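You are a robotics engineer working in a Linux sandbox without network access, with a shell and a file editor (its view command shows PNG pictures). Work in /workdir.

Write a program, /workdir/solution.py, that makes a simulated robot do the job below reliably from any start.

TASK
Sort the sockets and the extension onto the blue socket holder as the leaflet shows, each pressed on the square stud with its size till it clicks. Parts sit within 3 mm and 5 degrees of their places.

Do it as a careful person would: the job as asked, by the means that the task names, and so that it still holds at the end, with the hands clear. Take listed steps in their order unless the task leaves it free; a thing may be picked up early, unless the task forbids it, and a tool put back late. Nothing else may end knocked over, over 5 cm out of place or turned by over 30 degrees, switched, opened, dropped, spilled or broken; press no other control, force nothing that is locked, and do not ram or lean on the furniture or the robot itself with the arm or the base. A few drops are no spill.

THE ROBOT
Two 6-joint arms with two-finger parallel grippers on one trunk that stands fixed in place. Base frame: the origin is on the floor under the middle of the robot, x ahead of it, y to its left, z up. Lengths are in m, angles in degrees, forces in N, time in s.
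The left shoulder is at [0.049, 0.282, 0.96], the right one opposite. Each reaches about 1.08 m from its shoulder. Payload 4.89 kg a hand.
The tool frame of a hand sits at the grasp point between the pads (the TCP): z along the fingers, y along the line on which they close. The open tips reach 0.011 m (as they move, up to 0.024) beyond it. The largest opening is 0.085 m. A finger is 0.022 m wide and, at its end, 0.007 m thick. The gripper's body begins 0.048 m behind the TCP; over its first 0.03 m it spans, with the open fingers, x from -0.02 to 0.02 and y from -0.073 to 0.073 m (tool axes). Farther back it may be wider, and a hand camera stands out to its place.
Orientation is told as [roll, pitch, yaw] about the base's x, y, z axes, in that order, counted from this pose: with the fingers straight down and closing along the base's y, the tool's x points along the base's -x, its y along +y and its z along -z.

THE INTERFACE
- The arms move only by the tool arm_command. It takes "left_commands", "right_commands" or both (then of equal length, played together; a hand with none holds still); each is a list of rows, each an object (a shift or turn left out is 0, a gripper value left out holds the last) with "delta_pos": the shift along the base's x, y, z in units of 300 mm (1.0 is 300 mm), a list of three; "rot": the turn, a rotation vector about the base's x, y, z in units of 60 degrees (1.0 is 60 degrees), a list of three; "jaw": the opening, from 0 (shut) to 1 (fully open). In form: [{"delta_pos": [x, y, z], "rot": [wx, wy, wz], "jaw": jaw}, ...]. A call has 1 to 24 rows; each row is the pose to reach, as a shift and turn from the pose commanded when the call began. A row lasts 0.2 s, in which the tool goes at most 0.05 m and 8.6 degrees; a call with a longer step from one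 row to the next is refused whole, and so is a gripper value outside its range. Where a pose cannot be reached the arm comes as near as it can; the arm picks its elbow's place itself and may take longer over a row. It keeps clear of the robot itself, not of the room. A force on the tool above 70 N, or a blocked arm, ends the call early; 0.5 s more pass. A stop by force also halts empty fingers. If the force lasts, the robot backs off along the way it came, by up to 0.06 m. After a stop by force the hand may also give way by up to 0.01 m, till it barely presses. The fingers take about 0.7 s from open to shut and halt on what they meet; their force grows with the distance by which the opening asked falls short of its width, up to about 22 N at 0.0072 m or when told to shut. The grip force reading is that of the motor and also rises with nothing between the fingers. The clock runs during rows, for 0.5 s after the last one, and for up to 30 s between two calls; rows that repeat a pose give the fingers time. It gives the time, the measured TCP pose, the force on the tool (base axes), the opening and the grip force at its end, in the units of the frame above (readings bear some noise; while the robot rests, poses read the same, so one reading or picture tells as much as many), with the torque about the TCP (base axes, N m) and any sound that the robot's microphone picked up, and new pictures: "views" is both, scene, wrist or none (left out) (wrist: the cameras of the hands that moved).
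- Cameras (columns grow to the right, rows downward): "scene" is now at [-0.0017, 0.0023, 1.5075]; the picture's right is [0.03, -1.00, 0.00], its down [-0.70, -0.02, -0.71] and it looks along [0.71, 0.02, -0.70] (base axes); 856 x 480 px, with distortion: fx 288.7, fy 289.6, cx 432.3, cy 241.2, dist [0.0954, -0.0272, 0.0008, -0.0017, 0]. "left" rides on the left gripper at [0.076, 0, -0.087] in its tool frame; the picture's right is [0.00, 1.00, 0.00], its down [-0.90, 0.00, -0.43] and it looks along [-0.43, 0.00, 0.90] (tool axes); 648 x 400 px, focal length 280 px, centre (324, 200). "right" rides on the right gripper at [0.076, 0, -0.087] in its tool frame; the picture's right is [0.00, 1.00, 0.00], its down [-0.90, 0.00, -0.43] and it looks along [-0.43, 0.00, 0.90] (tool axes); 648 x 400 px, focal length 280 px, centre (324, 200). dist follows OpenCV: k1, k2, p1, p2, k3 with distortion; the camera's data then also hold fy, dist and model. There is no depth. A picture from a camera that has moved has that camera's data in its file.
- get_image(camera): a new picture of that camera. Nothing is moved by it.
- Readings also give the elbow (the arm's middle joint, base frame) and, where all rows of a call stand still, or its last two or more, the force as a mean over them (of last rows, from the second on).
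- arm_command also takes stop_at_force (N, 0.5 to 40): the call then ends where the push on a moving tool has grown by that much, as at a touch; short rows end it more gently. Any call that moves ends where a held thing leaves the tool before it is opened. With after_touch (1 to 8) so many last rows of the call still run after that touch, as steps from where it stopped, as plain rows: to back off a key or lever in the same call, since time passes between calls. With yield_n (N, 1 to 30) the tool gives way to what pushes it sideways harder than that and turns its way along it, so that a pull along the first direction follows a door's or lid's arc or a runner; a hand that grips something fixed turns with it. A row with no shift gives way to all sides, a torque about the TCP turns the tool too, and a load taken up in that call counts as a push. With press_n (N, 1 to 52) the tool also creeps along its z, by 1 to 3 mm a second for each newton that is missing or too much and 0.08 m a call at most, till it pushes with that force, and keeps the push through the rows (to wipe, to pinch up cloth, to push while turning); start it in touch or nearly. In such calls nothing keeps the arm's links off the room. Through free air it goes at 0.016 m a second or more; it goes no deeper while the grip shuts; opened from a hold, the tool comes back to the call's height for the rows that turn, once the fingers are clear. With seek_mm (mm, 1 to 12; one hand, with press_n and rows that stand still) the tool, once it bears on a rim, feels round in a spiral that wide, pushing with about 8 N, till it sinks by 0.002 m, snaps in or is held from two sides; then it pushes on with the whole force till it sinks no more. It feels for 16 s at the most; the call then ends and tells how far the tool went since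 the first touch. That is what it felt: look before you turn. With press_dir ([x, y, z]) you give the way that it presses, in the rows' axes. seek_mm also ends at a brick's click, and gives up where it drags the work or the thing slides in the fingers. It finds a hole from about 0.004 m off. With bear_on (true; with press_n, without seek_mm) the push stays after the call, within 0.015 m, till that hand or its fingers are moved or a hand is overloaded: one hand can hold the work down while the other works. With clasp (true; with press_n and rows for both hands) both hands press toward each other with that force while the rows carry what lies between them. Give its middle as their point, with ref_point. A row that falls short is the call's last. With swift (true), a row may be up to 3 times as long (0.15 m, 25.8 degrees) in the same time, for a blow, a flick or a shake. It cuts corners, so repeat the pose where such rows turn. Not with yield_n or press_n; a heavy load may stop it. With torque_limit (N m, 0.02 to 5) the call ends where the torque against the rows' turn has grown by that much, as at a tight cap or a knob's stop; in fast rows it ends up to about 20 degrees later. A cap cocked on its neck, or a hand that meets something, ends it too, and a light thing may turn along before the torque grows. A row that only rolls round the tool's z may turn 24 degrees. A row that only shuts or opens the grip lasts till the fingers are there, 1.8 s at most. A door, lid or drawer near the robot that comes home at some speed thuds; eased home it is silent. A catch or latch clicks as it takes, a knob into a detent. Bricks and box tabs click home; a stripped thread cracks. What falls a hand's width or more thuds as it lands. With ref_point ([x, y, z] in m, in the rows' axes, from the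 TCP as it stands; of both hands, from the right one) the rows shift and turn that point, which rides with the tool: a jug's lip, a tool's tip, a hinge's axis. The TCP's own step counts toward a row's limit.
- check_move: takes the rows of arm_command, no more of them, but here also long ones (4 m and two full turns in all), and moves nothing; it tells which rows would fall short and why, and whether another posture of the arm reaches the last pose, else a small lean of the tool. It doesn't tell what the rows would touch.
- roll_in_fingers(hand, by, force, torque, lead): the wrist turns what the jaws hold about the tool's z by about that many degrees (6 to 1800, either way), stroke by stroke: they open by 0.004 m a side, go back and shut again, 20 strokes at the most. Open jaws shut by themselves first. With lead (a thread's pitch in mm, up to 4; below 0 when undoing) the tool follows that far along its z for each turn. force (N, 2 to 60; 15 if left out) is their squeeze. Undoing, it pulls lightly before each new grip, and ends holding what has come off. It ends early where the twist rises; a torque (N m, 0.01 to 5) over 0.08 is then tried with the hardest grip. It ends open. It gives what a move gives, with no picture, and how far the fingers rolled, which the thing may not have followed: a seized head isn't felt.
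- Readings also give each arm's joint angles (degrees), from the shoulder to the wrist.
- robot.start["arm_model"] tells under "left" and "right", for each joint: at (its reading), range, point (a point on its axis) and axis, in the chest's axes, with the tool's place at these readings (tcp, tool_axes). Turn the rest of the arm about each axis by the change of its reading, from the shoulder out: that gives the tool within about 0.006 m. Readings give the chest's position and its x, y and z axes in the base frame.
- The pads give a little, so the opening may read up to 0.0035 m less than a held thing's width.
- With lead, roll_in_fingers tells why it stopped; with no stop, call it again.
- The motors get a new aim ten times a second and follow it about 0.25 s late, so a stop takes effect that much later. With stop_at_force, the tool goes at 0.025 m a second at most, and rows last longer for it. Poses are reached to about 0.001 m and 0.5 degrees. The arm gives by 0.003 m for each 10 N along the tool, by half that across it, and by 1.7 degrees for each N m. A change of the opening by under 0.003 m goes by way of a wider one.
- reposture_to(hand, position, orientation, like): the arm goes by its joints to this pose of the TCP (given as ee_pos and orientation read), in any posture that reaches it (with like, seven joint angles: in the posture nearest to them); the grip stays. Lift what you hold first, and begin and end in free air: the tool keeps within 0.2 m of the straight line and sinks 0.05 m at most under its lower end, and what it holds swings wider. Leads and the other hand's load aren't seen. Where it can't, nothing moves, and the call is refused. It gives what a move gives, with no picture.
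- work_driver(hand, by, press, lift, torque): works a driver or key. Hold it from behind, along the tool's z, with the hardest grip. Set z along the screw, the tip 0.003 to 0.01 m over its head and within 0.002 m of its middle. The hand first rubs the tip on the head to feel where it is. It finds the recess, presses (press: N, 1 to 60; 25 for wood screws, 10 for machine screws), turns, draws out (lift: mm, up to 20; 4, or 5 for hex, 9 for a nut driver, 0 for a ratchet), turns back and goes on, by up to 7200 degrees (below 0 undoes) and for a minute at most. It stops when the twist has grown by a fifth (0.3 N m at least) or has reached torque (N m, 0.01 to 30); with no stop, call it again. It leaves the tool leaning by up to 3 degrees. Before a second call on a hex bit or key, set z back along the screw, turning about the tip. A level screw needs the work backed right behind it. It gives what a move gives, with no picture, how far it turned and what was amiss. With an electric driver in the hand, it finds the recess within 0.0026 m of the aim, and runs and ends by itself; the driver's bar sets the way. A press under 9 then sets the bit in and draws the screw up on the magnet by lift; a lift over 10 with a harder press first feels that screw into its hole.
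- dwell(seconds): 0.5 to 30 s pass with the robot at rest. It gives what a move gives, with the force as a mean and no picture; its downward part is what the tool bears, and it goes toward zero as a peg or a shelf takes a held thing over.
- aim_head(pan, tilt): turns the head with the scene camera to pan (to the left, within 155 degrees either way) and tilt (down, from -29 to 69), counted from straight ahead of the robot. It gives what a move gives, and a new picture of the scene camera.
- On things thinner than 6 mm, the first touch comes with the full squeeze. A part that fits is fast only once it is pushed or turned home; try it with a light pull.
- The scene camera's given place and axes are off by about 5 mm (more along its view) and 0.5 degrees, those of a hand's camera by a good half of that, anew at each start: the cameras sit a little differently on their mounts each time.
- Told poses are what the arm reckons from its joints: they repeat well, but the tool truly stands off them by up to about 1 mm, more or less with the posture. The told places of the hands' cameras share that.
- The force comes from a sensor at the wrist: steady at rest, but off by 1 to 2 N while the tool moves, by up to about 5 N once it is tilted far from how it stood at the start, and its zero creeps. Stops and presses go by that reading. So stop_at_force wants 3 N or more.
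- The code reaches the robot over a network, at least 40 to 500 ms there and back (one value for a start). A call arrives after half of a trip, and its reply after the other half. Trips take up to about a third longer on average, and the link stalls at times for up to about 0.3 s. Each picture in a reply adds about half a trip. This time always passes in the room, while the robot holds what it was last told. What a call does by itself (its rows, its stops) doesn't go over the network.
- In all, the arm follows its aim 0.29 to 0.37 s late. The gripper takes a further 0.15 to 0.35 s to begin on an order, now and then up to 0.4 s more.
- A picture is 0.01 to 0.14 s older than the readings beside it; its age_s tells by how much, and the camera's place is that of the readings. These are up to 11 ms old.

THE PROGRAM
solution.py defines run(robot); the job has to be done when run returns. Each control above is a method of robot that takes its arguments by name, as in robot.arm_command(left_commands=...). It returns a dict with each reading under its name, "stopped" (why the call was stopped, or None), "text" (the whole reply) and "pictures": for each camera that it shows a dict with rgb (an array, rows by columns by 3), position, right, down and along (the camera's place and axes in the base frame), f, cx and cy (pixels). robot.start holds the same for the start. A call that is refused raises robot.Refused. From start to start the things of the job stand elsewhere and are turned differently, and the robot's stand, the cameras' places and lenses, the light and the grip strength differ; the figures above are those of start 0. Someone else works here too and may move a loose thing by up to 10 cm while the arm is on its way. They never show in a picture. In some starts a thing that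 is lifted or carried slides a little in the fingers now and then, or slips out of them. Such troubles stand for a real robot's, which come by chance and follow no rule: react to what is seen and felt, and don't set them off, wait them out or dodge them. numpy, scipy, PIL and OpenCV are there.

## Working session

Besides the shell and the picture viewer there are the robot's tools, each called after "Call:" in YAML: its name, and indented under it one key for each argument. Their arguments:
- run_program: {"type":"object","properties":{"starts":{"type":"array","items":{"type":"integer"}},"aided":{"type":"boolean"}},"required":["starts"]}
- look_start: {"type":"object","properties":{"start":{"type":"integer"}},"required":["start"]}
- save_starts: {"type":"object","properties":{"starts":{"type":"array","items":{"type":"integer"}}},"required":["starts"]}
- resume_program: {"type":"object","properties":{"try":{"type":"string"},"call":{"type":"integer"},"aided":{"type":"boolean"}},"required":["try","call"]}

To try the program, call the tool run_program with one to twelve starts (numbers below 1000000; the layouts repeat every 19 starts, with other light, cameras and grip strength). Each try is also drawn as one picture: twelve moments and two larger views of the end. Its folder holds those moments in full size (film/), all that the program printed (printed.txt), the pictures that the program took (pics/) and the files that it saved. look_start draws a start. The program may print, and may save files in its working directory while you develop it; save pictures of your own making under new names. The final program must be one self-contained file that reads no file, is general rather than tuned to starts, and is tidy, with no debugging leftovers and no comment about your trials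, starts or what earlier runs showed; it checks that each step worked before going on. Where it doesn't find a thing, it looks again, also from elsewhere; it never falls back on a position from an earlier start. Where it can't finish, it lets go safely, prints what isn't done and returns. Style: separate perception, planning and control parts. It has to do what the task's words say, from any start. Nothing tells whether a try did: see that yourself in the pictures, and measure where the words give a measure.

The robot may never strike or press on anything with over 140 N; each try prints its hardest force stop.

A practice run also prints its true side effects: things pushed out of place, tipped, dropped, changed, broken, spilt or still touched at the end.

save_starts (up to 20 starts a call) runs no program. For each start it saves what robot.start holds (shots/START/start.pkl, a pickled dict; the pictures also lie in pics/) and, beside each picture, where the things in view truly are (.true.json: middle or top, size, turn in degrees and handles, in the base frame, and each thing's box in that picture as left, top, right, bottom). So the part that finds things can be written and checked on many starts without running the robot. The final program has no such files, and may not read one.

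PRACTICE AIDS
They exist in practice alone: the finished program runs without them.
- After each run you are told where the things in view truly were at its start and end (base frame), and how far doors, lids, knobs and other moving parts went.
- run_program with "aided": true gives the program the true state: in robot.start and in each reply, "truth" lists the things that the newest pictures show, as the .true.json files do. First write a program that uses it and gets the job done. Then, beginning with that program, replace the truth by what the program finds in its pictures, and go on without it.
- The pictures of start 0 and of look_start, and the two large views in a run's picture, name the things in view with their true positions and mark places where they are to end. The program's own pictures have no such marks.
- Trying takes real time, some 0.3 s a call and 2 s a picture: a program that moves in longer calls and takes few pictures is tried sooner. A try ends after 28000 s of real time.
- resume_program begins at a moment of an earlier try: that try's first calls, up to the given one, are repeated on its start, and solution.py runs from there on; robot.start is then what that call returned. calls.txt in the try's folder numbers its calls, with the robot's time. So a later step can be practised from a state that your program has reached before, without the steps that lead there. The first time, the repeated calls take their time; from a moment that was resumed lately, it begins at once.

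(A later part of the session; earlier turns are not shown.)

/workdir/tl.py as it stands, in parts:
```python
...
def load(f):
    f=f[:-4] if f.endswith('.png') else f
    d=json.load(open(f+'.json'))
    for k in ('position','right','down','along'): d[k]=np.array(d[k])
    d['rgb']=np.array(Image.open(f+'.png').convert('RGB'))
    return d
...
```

Call:
run_program:
  starts: [20,21,22,23,24,25,26,27,28,29,30,31]
  aided: true

```text
start 20: the program ran to its end; ended at 89 s after 53 calls; force stops 0; side effects: none; picture: runs/010_start20/film.png
truly, at the start (base frame, m): socket holder middle [0.81, -0.03, 0.753], turned -90.0 degrees; banded short socket middle [0.672, 0.026, 0.759], turned 99.0 degrees; banded short socket middle [0.872, 0.278, 0.759], turned 63.0 degrees; banded short socket middle [0.927, -0.087, 0.759], turned 161.0 degrees; banded short socket middle [0.689, -0.091, 0.759], turned 70.0 degrees; banded short socket middle [0.865, -0.272, 0.759], turned -152.0 degrees; banded short socket middle [0.866, 0.21, 0.759], turned 115.0 degrees; banded short socket middle [0.697, 0.111, 0.759], turned -26.0 degrees; banded deep socket middle [0.619, 0.231, 0.778], turned 89.0 degrees; banded deep socket middle [0.787, -0.262, 0.778], turned -126.0 degrees; banded deep socket middle [0.633, 0.101, 0.778], turned 20.0 degrees; banded deep socket middle [0.837, -0.452, 0.778], turned -71.0 degrees; banded short extension middle [0.796, 0.194, 0.777], turned 120.0 degrees; maxi fuse middle [0.716, -0.53, 0.765], turned -90.0 degrees; maxi fuse middle [0.762, -0.53, 0.765], turned -90.0 degrees; maxi fuse middle [0.808, -0.53, 0.765], turned -90.0 degrees
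truly, at the end (base frame, m): socket holder middle [0.81, -0.03, 0.753], turned -90.0 degrees; banded short socket middle [0.672, 0.026, 0.759], turned 99.0 degrees; banded short socket middle [0.872, 0.278, 0.759], turned 63.0 degrees; banded short socket middle [0.927, -0.087, 0.759], turned 161.0 degrees; banded short socket middle [0.689, -0.091, 0.759], turned 70.0 degrees; banded short socket middle [0.865, -0.272, 0.759], turned -152.0 degrees; banded short socket middle [0.866, 0.21, 0.759], turned 115.0 degrees; banded short socket middle [0.697, 0.111, 0.759], turned -26.0 degrees; banded deep socket middle [0.619, 0.231, 0.778], turned 89.0 degrees; banded deep socket middle [0.787, -0.262, 0.778], turned -126.0 degrees; banded deep socket middle [0.633, 0.101, 0.778], turned 20.0 degrees; banded deep socket middle [0.837, -0.452, 0.778], turned -71.0 degrees; banded short extension middle [0.796, 0.194, 0.777], turned 120.0 degrees; maxi fuse middle [0.716, -0.53, 0.765], turned -90.0 degrees; clear panel lid middle [0.662, -0.73, 0.77], turned -90.0 degrees; maxi fuse middle [0.762, -0.53, 0.765], turned -90.0 degrees
dict_keys(['stopped', 'text', 'taken', 'truth', 'pictures'])

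start 21: the program ran to its end; ended at 79 s after 53 calls; force stops 0; side effects: none; picture: runs/010_start21/film.png
truly, at the start (base frame, m): socket holder middle [0.601, -0.005, 0.753], turned -16.0 degrees; banded short socket middle [0.58, -0.295, 0.759], turned 79.0 degrees; banded short socket middle [0.481, 0.157, 0.759], turned -136.0 degrees; banded short socket middle [0.706, -0.21, 0.759], turned -48.0 degrees; banded short socket middle [0.806, 0.182, 0.759], turned -149.0 degrees; banded short socket middle [0.536, -0.266, 0.759], turned -175.0 degrees; banded short socket middle [0.745, 0.166, 0.759], turned 152.0 degrees; banded short socket middle [0.668, -0.32, 0.759], turned -31.0 degrees; banded deep socket middle [0.535, 0.145, 0.778], turned 173.0 degrees; banded deep socket middle [0.598, -0.452, 0.778], turned -37.0 degrees; banded deep socket middle [0.611, 0.169, 0.778], turned -139.0 degrees; banded deep socket middle [0.462, -0.256, 0.778], turned -179.0 degrees; banded short extension middle [0.913, 0.157, 0.777], turned 164.0 degrees; maxi fuse middle [0.566, -0.58, 0.765], turned -90.0 degrees; maxi fuse middle [0.612, -0.58, 0.765], turned -90.0 degrees; maxi fuse middle [0.658, -0.58, 0.765], turned -90.0 degrees
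truly, at the end (base frame, m): socket holder middle [0.601, -0.005, 0.753], turned -16.0 degrees; banded short socket middle [0.58, -0.295, 0.759], turned 79.0 degrees; banded short socket middle [0.481, 0.157, 0.759], turned -136.0 degrees; banded short socket middle [0.706, -0.21, 0.759], turned -48.0 degrees; banded short socket middle [0.806, 0.182, 0.759], turned -149.0 degrees; banded short socket middle [0.536, -0.266, 0.759], turned -175.0 degrees; banded short socket middle [0.745, 0.166, 0.759], turned 152.0 degrees; banded short socket middle [0.668, -0.32, 0.759], turned -31.0 degrees; banded deep socket middle [0.535, 0.145, 0.778], turned 173.0 degrees; banded deep socket middle [0.598, -0.452, 0.778], turned -37.0 degrees; banded deep socket middle [0.611, 0.169, 0.778], turned -139.0 degrees; banded deep socket middle [0.462, -0.256, 0.778], turned -179.0 degrees; banded short extension middle [0.913, 0.157, 0.777], turned 164.0 degrees; maxi fuse middle [0.566, -0.58, 0.765], turned -90.0 degrees; maxi fuse middle [0.612, -0.58, 0.765], turned -90.0 degrees; maxi fuse middle [0.658, -0.58, 0.765], turned -90.0 degrees
dict_keys(['stopped', 'text', 'taken', 'truth', 'pictures'])

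start 22: the program ran to its end; ended at 96 s after 53 calls; force stops 0; side effects: none; picture: runs/010_start22/film.png
truly, at the start (base frame, m): socket holder middle [0.775, -0.044, 0.753], turned -91.0 degrees; banded short socket middle [0.665, -0.253, 0.759], turned -17.0 degrees; banded short socket middle [0.637, 0.054, 0.759], turned -94.0 degrees; banded short socket middle [0.715, -0.304, 0.759], turned 16.0 degrees; banded short socket middle [0.641, 0.208, 0.759], turned -37.0 degrees; banded short socket middle [0.935, -0.281, 0.759], turned 136.0 degrees; banded short socket middle [0.841, 0.244, 0.759], turned -180.0 degrees; banded short socket middle [0.644, -0.156, 0.759], turned -108.0 degrees; banded deep socket middle [0.738, 0.182, 0.778], turned 28.0 degrees; banded deep socket middle [0.801, -0.288, 0.778], turned -32.0 degrees; banded deep socket middle [0.911, -0.063, 0.778], turned 51.0 degrees; banded deep socket middle [1.037, -0.275, 0.778], turned -154.0 degrees; banded short extension middle [0.933, 0.127, 0.777], turned -50.0 degrees; maxi fuse middle [0.716, -0.53, 0.765], turned -90.0 degrees; maxi fuse middle [0.762, -0.53, 0.765], turned -90.0 degrees; maxi fuse middle [0.808, -0.53, 0.765], turned -90.0 degrees
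truly, at the end (base frame, m): socket holder middle [0.775, -0.044, 0.753], turned -91.0 degrees; banded short socket middle [0.665, -0.253, 0.759], turned -17.0 degrees; banded short socket middle [0.637, 0.054, 0.759], turned -94.0 degrees; banded short socket middle [0.715, -0.304, 0.759], turned 16.0 degrees; banded short socket middle [0.641, 0.208, 0.759], turned -37.0 degrees; banded short socket middle [0.935, -0.281, 0.759], turned 136.0 degrees; banded short socket middle [0.841, 0.244, 0.759], turned -180.0 degrees; banded short socket middle [0.644, -0.156, 0.759], turned -108.0 degrees; banded deep socket middle [0.738, 0.182, 0.778], turned 28.0 degrees; banded deep socket middle [0.801, -0.288, 0.778], turned -32.0 degrees; banded deep socket middle [0.911, -0.063, 0.778], turned 51.0 degrees; banded deep socket middle [1.037, -0.275, 0.778], turned -154.0 degrees; banded short extension middle [0.933, 0.127, 0.777], turned -50.0 degrees; maxi fuse middle [0.716, -0.53, 0.765], turned -90.0 degrees; clear panel lid middle [0.662, -0.73, 0.77], turned -90.0 degrees; maxi fuse middle [0.762, -0.53, 0.765], turned -90.0 degrees
dict_keys(['stopped', 'text', 'taken', 'truth', 'pictures'])

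start 23: the program ran to its end; ended at 78 s after 53 calls; force stops 0; side effects: none; picture: runs/010_start23/film.png
truly, at the start (base frame, m): socket holder middle [0.694, 0.046, 0.753], turned -92.0 degrees; banded short socket middle [0.577, -0.269, 0.759], turned 177.0 degrees; banded short socket middle [0.486, 0.122, 0.759], turned -179.0 degrees; banded short socket middle [0.659, -0.24, 0.759], turned -100.0 degrees; banded short socket middle [0.477, 0.04, 0.759], turned 126.0 degrees; banded short socket middle [0.528, -0.23, 0.759], turned 170.0 degrees; banded short socket middle [0.538, 0.081, 0.759], turned 65.0 degrees; banded short socket middle [0.567, -0.156, 0.759], turned -19.0 degrees; banded deep socket middle [0.496, 0.246, 0.778], turned 111.0 degrees; banded deep socket middle [0.561, -0.087, 0.778], turned -9.0 degrees; banded deep socket middle [0.574, 0.208, 0.778], turned -12.0 degrees; banded deep socket middle [0.796, -0.215, 0.778], turned -43.0 degrees; banded short extension middle [0.504, 0.378, 0.777], turned -27.0 degrees; maxi fuse middle [0.658, -0.48, 0.765], turned -90.0 degrees; maxi fuse middle [0.612, -0.48, 0.765], turned -90.0 degrees; maxi fuse middle [0.704, -0.48, 0.765], turned -90.0 degrees
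truly, at the end (base frame, m): socket holder middle [0.694, 0.046, 0.753], turned -92.0 degrees; banded short socket middle [0.577, -0.269, 0.759], turned 177.0 degrees; banded short socket middle [0.486, 0.122, 0.759], turned -179.0 degrees; banded short socket middle [0.659, -0.24, 0.759], turned -100.0 degrees; banded short socket middle [0.477, 0.04, 0.759], turned 126.0 degrees; banded short socket middle [0.528, -0.23, 0.759], turned 170.0 degrees; banded short socket middle [0.538, 0.081, 0.759], turned 65.0 degrees; banded short socket middle [0.567, -0.156, 0.759], turned -19.0 degrees; banded deep socket middle [0.496, 0.246, 0.778], turned 111.0 degrees; banded deep socket middle [0.561, -0.087, 0.778], turned -9.0 degrees; banded deep socket middle [0.574, 0.208, 0.778], turned -12.0 degrees; banded deep socket middle [0.796, -0.215, 0.778], turned -43.0 degrees; banded short extension middle [0.504, 0.378, 0.777], turned -27.0 degrees; maxi fuse middle [0.566, -0.48, 0.765], turned -90.0 degrees; clear panel lid middle [0.512, -0.68, 0.77], turned -90.0 degrees; maxi fuse middle [0.612, -0.48, 0.765], turned -90.0 degrees
dict_keys(['stopped', 'text', 'taken', 'truth', 'pictures'])

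start 24: the program ran to its end; ended at 77 s after 53 calls; force stops 0; side effects: none; picture: runs/010_start24/film.png
truly, at the start (base frame, m): socket holder middle [0.781, 0.037, 0.753], turned -93.0 degrees; banded short socket middle [0.846, -0.21, 0.759], turned 56.0 degrees; banded short socket middle [0.9, 0.333, 0.759], turned 6.0 degrees; banded short socket middle [0.572, -0.338, 0.759], turned 36.0 degrees; banded short socket middle [0.751, 0.253, 0.759], turned -44.0 degrees; banded short socket middle [0.677, -0.134, 0.759], turned -105.0 degrees; banded short socket middle [0.684, 0.314, 0.759], turned 32.0 degrees; banded short socket middle [0.702, -0.245, 0.759], turned 165.0 degrees; banded deep socket middle [0.854, 0.253, 0.778], turned 86.0 degrees; banded deep socket middle [0.788, -0.378, 0.778], turned -17.0 degrees; banded deep socket middle [0.627, 0.24, 0.778], turned 37.0 degrees; banded deep socket middle [0.658, -0.025, 0.778], turned 106.0 degrees; banded short extension middle [0.673, 0.121, 0.777], turned -8.0 degrees; maxi fuse middle [0.666, -0.48, 0.765], turned -90.0 degrees; maxi fuse middle [0.712, -0.48, 0.765], turned -90.0 degrees; maxi fuse middle [0.758, -0.48, 0.765], turned -90.0 degrees
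truly, at the end (base frame, m): socket holder middle [0.781, 0.037, 0.753], turned -93.0 degrees; banded short socket middle [0.846, -0.21, 0.759], turned 56.0 degrees; banded short socket middle [0.9, 0.333, 0.759], turned 6.0 degrees; banded short socket middle [0.572, -0.338, 0.759], turned 36.0 degrees; banded short socket middle [0.751, 0.253, 0.759], turned -44.0 degrees; banded short socket middle [0.677, -0.134, 0.759], turned -105.0 degrees; banded short socket middle [0.684, 0.314, 0.759], turned 32.0 degrees; banded short socket middle [0.702, -0.245, 0.759], turned 165.0 degrees; banded deep socket middle [0.854, 0.253, 0.778], turned 86.0 degrees; banded deep socket middle [0.788, -0.378, 0.778], turned -17.0 degrees; banded deep socket middle [0.627, 0.24, 0.778], turned 37.0 degrees; banded deep socket middle [0.658, -0.025, 0.778], turned 106.0 degrees; banded short extension middle [0.673, 0.121, 0.777], turned -8.0 degrees; maxi fuse middle [0.666, -0.48, 0.765], turned -90.0 degrees; clear panel lid middle [0.612, -0.68, 0.77], turned -90.0 degrees; maxi fuse middle [0.712, -0.48, 0.765], turned -90.0 degrees
dict_keys(['stopped', 'text', 'taken', 'truth', 'pictures'])

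start 25: the program ran to its end; ended at 72 s after 53 calls; force stops 0; side effects: none; picture: runs/010_start25/film.png
truly, at the start (base frame, m): socket holder middle [0.81, 0.12, 0.753], turned -90.0 degrees; banded short socket middle [0.727, -0.077, 0.759], turned -139.0 degrees; banded short socket middle [0.873, 0.397, 0.759], turned 43.0 degrees; banded short socket middle [0.756, -0.175, 0.759], turned -47.0 degrees; banded short socket middle [0.627, 0.107, 0.759], turned -133.0 degrees; banded short socket middle [0.632, -0.033, 0.759], turned -29.0 degrees; banded short socket middle [0.644, 0.235, 0.759], turned -23.0 degrees; banded short socket middle [0.933, 0.082, 0.759], turned -41.0 degrees; banded deep socket middle [0.687, 0.172, 0.778], turned -21.0 degrees; banded deep socket middle [0.777, -0.261, 0.778], turned -99.0 degrees; banded deep socket middle [0.709, 0.293, 0.778], turned -151.0 degrees; banded deep socket middle [0.882, -0.111, 0.778], turned 24.0 degrees; banded short extension middle [0.92, 0.333, 0.777], turned 49.0 degrees; maxi fuse middle [0.716, -0.38, 0.765], turned -90.0 degrees; maxi fuse middle [0.762, -0.38, 0.765], turned -90.0 degrees; maxi fuse middle [0.808, -0.38, 0.765], turned -90.0 degrees
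truly, at the end (base frame, m): socket holder middle [0.81, 0.12, 0.753], turned -90.0 degrees; banded short socket middle [0.727, -0.077, 0.759], turned -139.0 degrees; banded short socket middle [0.873, 0.397, 0.759], turned 43.0 degrees; banded short socket middle [0.756, -0.175, 0.759], turned -47.0 degrees; banded short socket middle [0.627, 0.107, 0.759], turned -133.0 degrees; banded short socket middle [0.632, -0.033, 0.759], turned -29.0 degrees; banded short socket middle [0.644, 0.235, 0.759], turned -23.0 degrees; banded short socket middle [0.933, 0.082, 0.759], turned -41.0 degrees; banded deep socket middle [0.687, 0.172, 0.778], turned -21.0 degrees; banded deep socket middle [0.777, -0.261, 0.778], turned -99.0 degrees; banded deep socket middle [0.709, 0.293, 0.778], turned -151.0 degrees; banded deep socket middle [0.882, -0.111, 0.778], turned 24.0 degrees; banded short extension middle [0.92, 0.333, 0.777], turned 49.0 degrees; clear panel lid middle [0.662, -0.58, 0.77], turned -90.0 degrees; maxi fuse middle [0.716, -0.38, 0.765], turned -90.0 degrees
dict_keys(['stopped', 'text', 'taken', 'truth', 'pictures'])

start 26: the program ran to its end; ended at 74 s after 53 calls; force stops 0; side effects: none; picture: runs/010_start26/film.png
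truly, at the start (base frame, m): socket holder middle [0.719, -0.029, 0.753], turned -90.0 degrees; banded short socket middle [0.725, -0.436, 0.759], turned 117.0 degrees; banded short socket middle [0.591, 0.33, 0.759], turned 35.0 degrees; banded short socket middle [0.603, -0.235, 0.759], turned 91.0 degrees; banded short socket middle [0.704, 0.304, 0.759], turned 6.0 degrees; banded short socket middle [0.733, -0.222, 0.759], turned 155.0 degrees; banded short socket middle [0.611, -0.053, 0.759], turned 34.0 degrees; banded short socket middle [0.551, -0.051, 0.759], turned 60.0 degrees; banded deep socket middle [0.827, -0.022, 0.778], turned 124.0 degrees; banded deep socket middle [0.821, -0.202, 0.778], turned -28.0 degrees; banded deep socket middle [0.809, 0.262, 0.778], turned -36.0 degrees; banded deep socket middle [0.54, -0.124, 0.778], turned -147.0 degrees; banded short extension middle [0.588, 0.171, 0.777], turned -41.0 degrees; maxi fuse middle [0.616, -0.53, 0.765], turned -90.0 degrees; maxi fuse middle [0.662, -0.53, 0.765], turned -90.0 degrees; maxi fuse middle [0.708, -0.53, 0.765], turned -90.0 degrees
truly, at the end (base frame, m): socket holder middle [0.719, -0.029, 0.753], turned -90.0 degrees; banded short socket middle [0.725, -0.436, 0.759], turned 117.0 degrees; banded short socket middle [0.591, 0.33, 0.759], turned 35.0 degrees; banded short socket middle [0.603, -0.235, 0.759], turned 91.0 degrees; banded short socket middle [0.704, 0.304, 0.759], turned 6.0 degrees; banded short socket middle [0.733, -0.222, 0.759], turned 155.0 degrees; banded short socket middle [0.611, -0.053, 0.759], turned 34.0 degrees; banded short socket middle [0.551, -0.051, 0.759], turned 60.0 degrees; banded deep socket middle [0.827, -0.022, 0.778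], turned 124.0 degrees; banded deep socket middle [0.821, -0.202, 0.778], turned -28.0 degrees; banded deep socket middle [0.809, 0.262, 0.778], turned -36.0 degrees; banded deep socket middle [0.54, -0.124, 0.778], turned -147.0 degrees; banded short extension middle [0.588, 0.171, 0.777], turned -41.0 degrees; maxi fuse middle [0.616, -0.53, 0.765], turned -90.0 degrees; maxi fuse middle [0.662, -0.53, 0.765], turned -90.0 degrees; clear panel lid middle [0.562, -0.73, 0.77], turned -90.0 degrees
dict_keys(['stopped', 'text', 'taken', 'truth', 'pictures'])

start 27: the program ran to its end; ended at 76 s after 49 calls; force stops 0; side effects: none; picture: runs/010_start27/film.png
truly, at the start (base frame, m): socket holder middle [0.647, -0.042, 0.753], turned -128.0 degrees; banded short socket middle [0.569, -0.313, 0.759], turned 145.0 degrees; banded short socket middle [0.837, 0.03, 0.759], turned -4.0 degrees; banded short socket middle [0.658, -0.317, 0.759], turned -43.0 degrees; banded short socket middle [0.697, 0.279, 0.759], turned 159.0 degrees; banded short socket middle [0.783, -0.243, 0.759], turned 32.0 degrees; banded short socket middle [0.777, 0.318, 0.759], turned 90.0 degrees; banded short socket middle [0.716, -0.244, 0.759], turned -147.0 degrees; banded deep socket middle [0.833, 0.183, 0.778], turned -82.0 degrees; banded deep socket middle [0.84, -0.179, 0.778], turned -93.0 degrees; banded deep socket middle [0.686, 0.209, 0.778], turned -170.0 degrees; banded deep socket middle [0.838, -0.345, 0.778], turned -78.0 degrees; banded short extension middle [0.872, 0.291, 0.777], turned 26.0 degrees; maxi fuse middle [0.616, -0.53, 0.765], turned -90.0 degrees; maxi fuse middle [0.662, -0.53, 0.765], turned -90.0 degrees; maxi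 fuse middle [0.708, -0.53, 0.765], turned -90.0 degrees
truly, at the end (base frame, m): socket holder middle [0.647, -0.042, 0.753], turned -128.0 degrees; banded short socket middle [0.569, -0.313, 0.759], turned 145.0 degrees; banded short socket middle [0.837, 0.03, 0.759], turned -4.0 degrees; banded short socket middle [0.658, -0.317, 0.759], turned -43.0 degrees; banded short socket middle [0.697, 0.279, 0.759], turned 159.0 degrees; banded short socket middle [0.783, -0.243, 0.759], turned 32.0 degrees; banded short socket middle [0.777, 0.318, 0.759], turned 90.0 degrees; banded short socket middle [0.716, -0.244, 0.759], turned -147.0 degrees; banded deep socket middle [0.833, 0.183, 0.778], turned -82.0 degrees; banded deep socket middle [0.84, -0.179, 0.778], turned -93.0 degrees; banded deep socket middle [0.686, 0.209, 0.778], turned -170.0 degrees; banded deep socket middle [0.838, -0.345, 0.778], turned -78.0 degrees; banded short extension middle [0.872, 0.291, 0.777], turned 26.0 degrees; maxi fuse middle [0.616, -0.53, 0.765], turned -90.0 degrees; maxi fuse middle [0.662, -0.53, 0.765], turned -90.0 degrees; clear panel lid middle [0.562, -0.73, 0.77], turned -90.0 degrees
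dict_keys(['stopped', 'text', 'taken', 'truth', 'pictures'])

start 28: the program ran to its end; ended at 73 s after 53 calls; force stops 0; side effects: none; picture: runs/010_start28/film.png
truly, at the start (base frame, m): socket holder middle [0.653, 0.05, 0.753], turned -91.0 degrees; banded short socket middle [0.533, -0.197, 0.759], turned 60.0 degrees; banded short socket middle [0.597, 0.266, 0.759], turned -5.0 degrees; banded short socket middle [0.846, -0.304, 0.759], turned -168.0 degrees; banded short socket middle [0.9, 0.312, 0.759], turned 99.0 degrees; banded short socket middle [0.761, -0.215, 0.759], turned -63.0 degrees; banded short socket middle [0.578, 0.339, 0.759], turned 11.0 degrees; banded short socket middle [0.496, -0.072, 0.759], turned 32.0 degrees; banded deep socket middle [0.737, 0.322, 0.778], turned -7.0 degrees; banded deep socket middle [0.665, -0.172, 0.778], turned 10.0 degrees; banded deep socket middle [0.762, 0.202, 0.778], turned -117.0 degrees; banded deep socket middle [0.732, -0.269, 0.778], turned -171.0 degrees; banded short extension middle [0.479, 0.168, 0.777], turned -45.0 degrees; maxi fuse middle [0.658, -0.43, 0.765], turned -90.0 degrees; maxi fuse middle [0.612, -0.43, 0.765], turned -90.0 degrees; maxi fuse middle [0.704, -0.43, 0.765], turned -90.0 degrees
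truly, at the end (base frame, m): socket holder middle [0.653, 0.05, 0.753], turned -91.0 degrees; banded short socket middle [0.533, -0.197, 0.759], turned 60.0 degrees; banded short socket middle [0.597, 0.266, 0.759], turned -5.0 degrees; banded short socket middle [0.846, -0.304, 0.759], turned -168.0 degrees; banded short socket middle [0.9, 0.312, 0.759], turned 99.0 degrees; banded short socket middle [0.761, -0.215, 0.759], turned -63.0 degrees; banded short socket middle [0.578, 0.339, 0.759], turned 11.0 degrees; banded short socket middle [0.496, -0.072, 0.759], turned 32.0 degrees; banded deep socket middle [0.737, 0.322, 0.778], turned -7.0 degrees; banded deep socket middle [0.665, -0.172, 0.778], turned 10.0 degrees; banded deep socket middle [0.762, 0.202, 0.778], turned -117.0 degrees; banded deep socket middle [0.732, -0.269, 0.778], turned -171.0 degrees; banded short extension middle [0.479, 0.168, 0.777], turned -45.0 degrees; clear panel lid middle [0.512, -0.63, 0.77], turned -90.0 degrees; maxi fuse middle [0.566, -0.43, 0.765], turned -90.0 degrees; maxi fuse middle [0.612, -0.43, 0.765], turned -90.0 degrees
dict_keys(['stopped', 'text', 'taken', 'truth', 'pictures'])

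start 29: the program ran to its end; ended at 81 s after 53 calls; force stops 0; side effects: none; picture: runs/010_start29/film.png
truly, at the start (base frame, m): socket holder middle [0.754, -0.065, 0.753], turned -87.0 degrees; banded short socket middle [0.866, -0.227, 0.759], turned 173.0 degrees; banded short socket middle [0.745, 0.162, 0.759], turned -3.0 degrees; banded short socket middle [0.563, -0.108, 0.759], turned 115.0 degrees; banded short socket middle [0.583, -0.241, 0.759], turned 164.0 degrees; banded short socket middle [0.674, -0.301, 0.759], turned 17.0 degrees; banded short socket middle [0.841, 0.248, 0.759], turned 137.0 degrees; banded short socket middle [0.574, -0.388, 0.759], turned -53.0 degrees; banded deep socket middle [0.629, 0.1, 0.778], turned 35.0 degrees; banded deep socket middle [0.653, -0.209, 0.778], turned 101.0 degrees; banded deep socket middle [0.648, -0.043, 0.778], turned 9.0 degrees; banded deep socket middle [0.788, -0.32, 0.778], turned 149.0 degrees; banded short extension middle [0.891, 0.161, 0.777], turned -112.0 degrees; maxi fuse middle [0.666, -0.58, 0.765], turned -90.0 degrees; maxi fuse middle [0.712, -0.58, 0.765], turned -90.0 degrees; maxi fuse middle [0.758, -0.58, 0.765], turned -90.0 degrees
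truly, at the end (base frame, m): socket holder middle [0.754, -0.065, 0.753], turned -87.0 degrees; banded short socket middle [0.866, -0.227, 0.759], turned 173.0 degrees; banded short socket middle [0.745, 0.162, 0.759], turned -3.0 degrees; banded short socket middle [0.563, -0.108, 0.759], turned 115.0 degrees; banded short socket middle [0.583, -0.241, 0.759], turned 164.0 degrees; banded short socket middle [0.674, -0.301, 0.759], turned 17.0 degrees; banded short socket middle [0.841, 0.248, 0.759], turned 137.0 degrees; banded short socket middle [0.574, -0.388, 0.759], turned -53.0 degrees; banded deep socket middle [0.629, 0.1, 0.778], turned 35.0 degrees; banded deep socket middle [0.653, -0.209, 0.778], turned 101.0 degrees; banded deep socket middle [0.648, -0.043, 0.778], turned 9.0 degrees; banded deep socket middle [0.788, -0.32, 0.778], turned 149.0 degrees; banded short extension middle [0.891, 0.161, 0.777], turned -112.0 degrees; maxi fuse middle [0.666, -0.58, 0.765], turned -90.0 degrees; maxi fuse middle [0.712, -0.58, 0.765], turned -90.0 degrees; clear panel lid middle [0.612, -0.78, 0.77], turned -90.0 degrees
dict_keys(['stopped', 'text', 'taken', 'truth', 'pictures'])

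start 30: the program ran to its end; ended at 72 s after 53 calls; force stops 0; side effects: none; picture: runs/010_start30/film.png
truly, at the start (base frame, m): socket holder middle [0.738, 0.115, 0.753], turned -1.0 degrees; banded short socket middle [0.593, -0.104, 0.759], turned 122.0 degrees; banded short socket middle [0.625, 0.292, 0.759], turned 129.0 degrees; banded short socket middle [0.782, 0.015, 0.759], turned -61.0 degrees; banded short socket middle [0.856, 0.416, 0.759], turned -26.0 degrees; banded short socket middle [0.71, -0.167, 0.759], turned 85.0 degrees; banded short socket middle [0.746, 0.359, 0.759], turned -178.0 degrees; banded short socket middle [0.859, -0.228, 0.759], turned 47.0 degrees; banded deep socket middle [0.745, -0.076, 0.778], turned -2.0 degrees; banded deep socket middle [0.839, -0.055, 0.778], turned -80.0 degrees; banded deep socket middle [0.676, 0.23, 0.778], turned 105.0 degrees; banded deep socket middle [0.683, -0.023, 0.778], turned 10.0 degrees; banded short extension middle [0.76, 0.256, 0.777], turned 69.0 degrees
truly, at the end (base frame, m): socket holder middle [0.738, 0.115, 0.753], turned -1.0 degrees; banded short socket middle [0.593, -0.104, 0.759], turned 122.0 degrees; banded short socket middle [0.625, 0.292, 0.759], turned 129.0 degrees; banded short socket middle [0.782, 0.015, 0.759], turned -61.0 degrees; banded short socket middle [0.856, 0.416, 0.759], turned -26.0 degrees; banded short socket middle [0.71, -0.167, 0.759], turned 85.0 degrees; banded short socket middle [0.746, 0.359, 0.759], turned -178.0 degrees; banded short socket middle [0.859, -0.228, 0.759], turned 47.0 degrees; banded deep socket middle [0.745, -0.076, 0.778], turned -2.0 degrees; banded deep socket middle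 [0.839, -0.055, 0.778], turned -80.0 degrees; banded deep socket middle [0.676, 0.23, 0.778], turned 105.0 degrees; banded deep socket middle [0.683, -0.023, 0.778], turned 10.0 degrees; banded short extension middle [0.76, 0.256, 0.777], turned 69.0 degrees; clear panel lid middle [0.612, -0.63, 0.77], turned -90.0 degrees; maxi fuse middle [0.666, -0.43, 0.765], turned -90.0 degrees; maxi fuse middle [0.712, -0.43, 0.765], turned -90.0 degrees
dict_keys(['stopped', 'text', 'taken', 'truth', 'pictures'])

start 31: the program ran to its end; ended at 72 s after 51 calls; force stops 0; side effects: none; picture: runs/010_start31/film.png
truly, at the start (base frame, m): socket holder middle [0.613, 0.104, 0.753], turned -117.0 degrees; banded short socket middle [0.729, -0.211, 0.759], turned 82.0 degrees; banded short socket middle [0.788, 0.038, 0.759], turned -155.0 degrees; banded short socket middle [0.836, 0.007, 0.759], turned -68.0 degrees; banded short socket middle [0.515, 0.348, 0.759], turned -87.0 degrees; banded short socket middle [0.648, -0.246, 0.759], turned 34.0 degrees; banded short socket middle [0.679, 0.428, 0.759], turned 29.0 degrees; banded short socket middle [0.56, -0.23, 0.759], turned -56.0 degrees; banded deep socket middle [0.625, 0.368, 0.778], turned 82.0 degrees; banded deep socket middle [0.801, -0.26, 0.778], turned 99.0 degrees; banded deep socket middle [0.568, 0.346, 0.778], turned -122.0 degrees; banded deep socket middle [0.772, -0.13, 0.778], turned 130.0 degrees; banded short extension middle [0.822, 0.161, 0.777], turned -6.0 degrees; maxi fuse middle [0.616, -0.38, 0.765], turned -90.0 degrees; maxi fuse middle [0.662, -0.38, 0.765], turned -90.0 degrees; maxi fuse middle [0.708, -0.38, 0.765], turned -90.0 degrees
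truly, at the end (base frame, m): socket holder middle [0.613, 0.104, 0.753], turned -117.0 degrees; banded short socket middle [0.729, -0.211, 0.759], turned 82.0 degrees; banded short socket middle [0.788, 0.038, 0.759], turned -155.0 degrees; banded short socket middle [0.836, 0.007, 0.759], turned -68.0 degrees; banded short socket middle [0.515, 0.348, 0.759], turned -87.0 degrees; banded short socket middle [0.648, -0.246, 0.759], turned 34.0 degrees; banded short socket middle [0.679, 0.428, 0.759], turned 29.0 degrees; banded short socket middle [0.56, -0.23, 0.759], turned -56.0 degrees; banded deep socket middle [0.625, 0.368, 0.778], turned 82.0 degrees; banded deep socket middle [0.801, -0.26, 0.778], turned 99.0 degrees; banded deep socket middle [0.568, 0.346, 0.778], turned -122.0 degrees; banded deep socket middle [0.772, -0.13, 0.778], turned 130.0 degrees; banded short extension middle [0.822, 0.161, 0.777], turned -6.0 degrees; clear panel lid middle [0.562, -0.58, 0.77], turned -90.0 degrees; maxi fuse middle [0.616, -0.38, 0.765], turned -90.0 degrees; maxi fuse middle [0.662, -0.38, 0.765], turned -90.0 degrees
dict_keys(['stopped', 'text', 'taken', 'truth', 'pictures'])
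```

```bash
cd /workdir; cat > ds.py <<'E'
import pickle,glob,json,numpy as np
NAMES=['socket 10','socket 12','socket 13','socket 14','socket 17','socket 19','socket 22','deep socket 13','deep socket 17','deep socket 19','deep socket 21','extension']
def layout(s):
    """true places of a layout: name -> (x,y,yaw), holder"""
    best=None
    for c in ['scene','left','right']:
        T=json.load(open(f'shots/{s%19}/pics/000_{c}.true.json'))['things']
        P=[t for t in T if 'banded' in t['name']]
        if len(P)==12:
            H=[t for t in T if t['name']=='socket holder'][0]
            return {n:(*t['centre'][:2],t['yaw']) for n,t in zip(NAMES,P)},(*H['centre'][:2],H['yaw'])
    raise Exception(s)
def logs():
    for f in sorted(glob.glob('runs/009_start*/log.pkl')+glob.glob('runs/01[01]_start*/log.pkl')):
        yield int(f.split('start')[1].split('/')[0]),pickle.load(open(f,'rb'))
E
python3 - <<'E'
from ds import *
from PIL import Image
W=Image.new('RGB',(4*480,3*250)); W2=Image.new('RGB',(4*486,4*300))
for i,(s,L) in enumerate(logs()):
    layout(s)
    seen={}
    for tag,side,ok,r in L['views']:
        for t in r['truth']:
            if 'leaflet' in t['name']: seen[t['name']]=(t['centre'],t['size'],t['yaw'])
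    print(s,[v[2] for v in L['views']].count(False),seen)
    if i<12: W.paste(Image.fromarray(L['scene']['pictures']['scene']['rgb']).crop((200,70,776,370)).resize((480,250),Image.LANCZOS),((i%4)*480,(i//4)*250))
    V=[v for v in L['views'] if v[0]=='survey']
    W2.paste(Image.fromarray(V[(i*5+1)%12][3]['pictures'][V[(i*5+1)%12][1]]['rgb']).rotate(180).resize((486,300),Image.LANCZOS),((i%4)*486,(i//4)*300))
W.save('pics/a.png');W2.save('pics/b.png')
E
```

```text
19 0 {'socket set leaflet': ([1.134, 0.042, 0.873], [0.42, 0.193, 0.265], -102.0)}
20 0 {'socket set leaflet': ([1.058, -0.019, 0.873], [0.42, 0.193, 0.265], -90.0)}
21 0 {'socket set leaflet': ([0.956, -0.111, 0.873], [0.42, 0.193, 0.265], -105.0)}
22 0 {'socket set leaflet': ([1.076, -0.018, 0.873], [0.42, 0.193, 0.265], -91.0)}
23 0 {'socket set leaflet': ([0.898, 0.072, 0.873], [0.42, 0.193, 0.265], -87.0)}
24 0 {'socket set leaflet': ([1.05, -0.031, 0.873], [0.42, 0.193, 0.265], -83.0)}
25 0 {'socket set leaflet': ([1.094, 0.161, 0.873], [0.42, 0.193, 0.265], -86.0)}
26 0 {'socket set leaflet': ([0.965, 0.009, 0.873], [0.42, 0.193, 0.265], -90.0)}
27 0 {'socket set leaflet': ([0.991, 0.012, 0.873], [0.42, 0.193, 0.265], -96.0)}
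28 0 {'socket set leaflet': ([0.952, 0.059, 0.873], [0.42, 0.193, 0.265], -88.0)}
29 0 {'socket set leaflet': ([1.051, -0.014, 0.873], [0.42, 0.193, 0.265], -83.0)}
30 0 {'socket set leaflet': ([1.016, -0.04, 0.873], [0.42, 0.193, 0.265], -90.0)}
31 0 {'socket set leaflet': ([1.001, 0.145, 0.873], [0.42, 0.193, 0.265], -83.0)}
```

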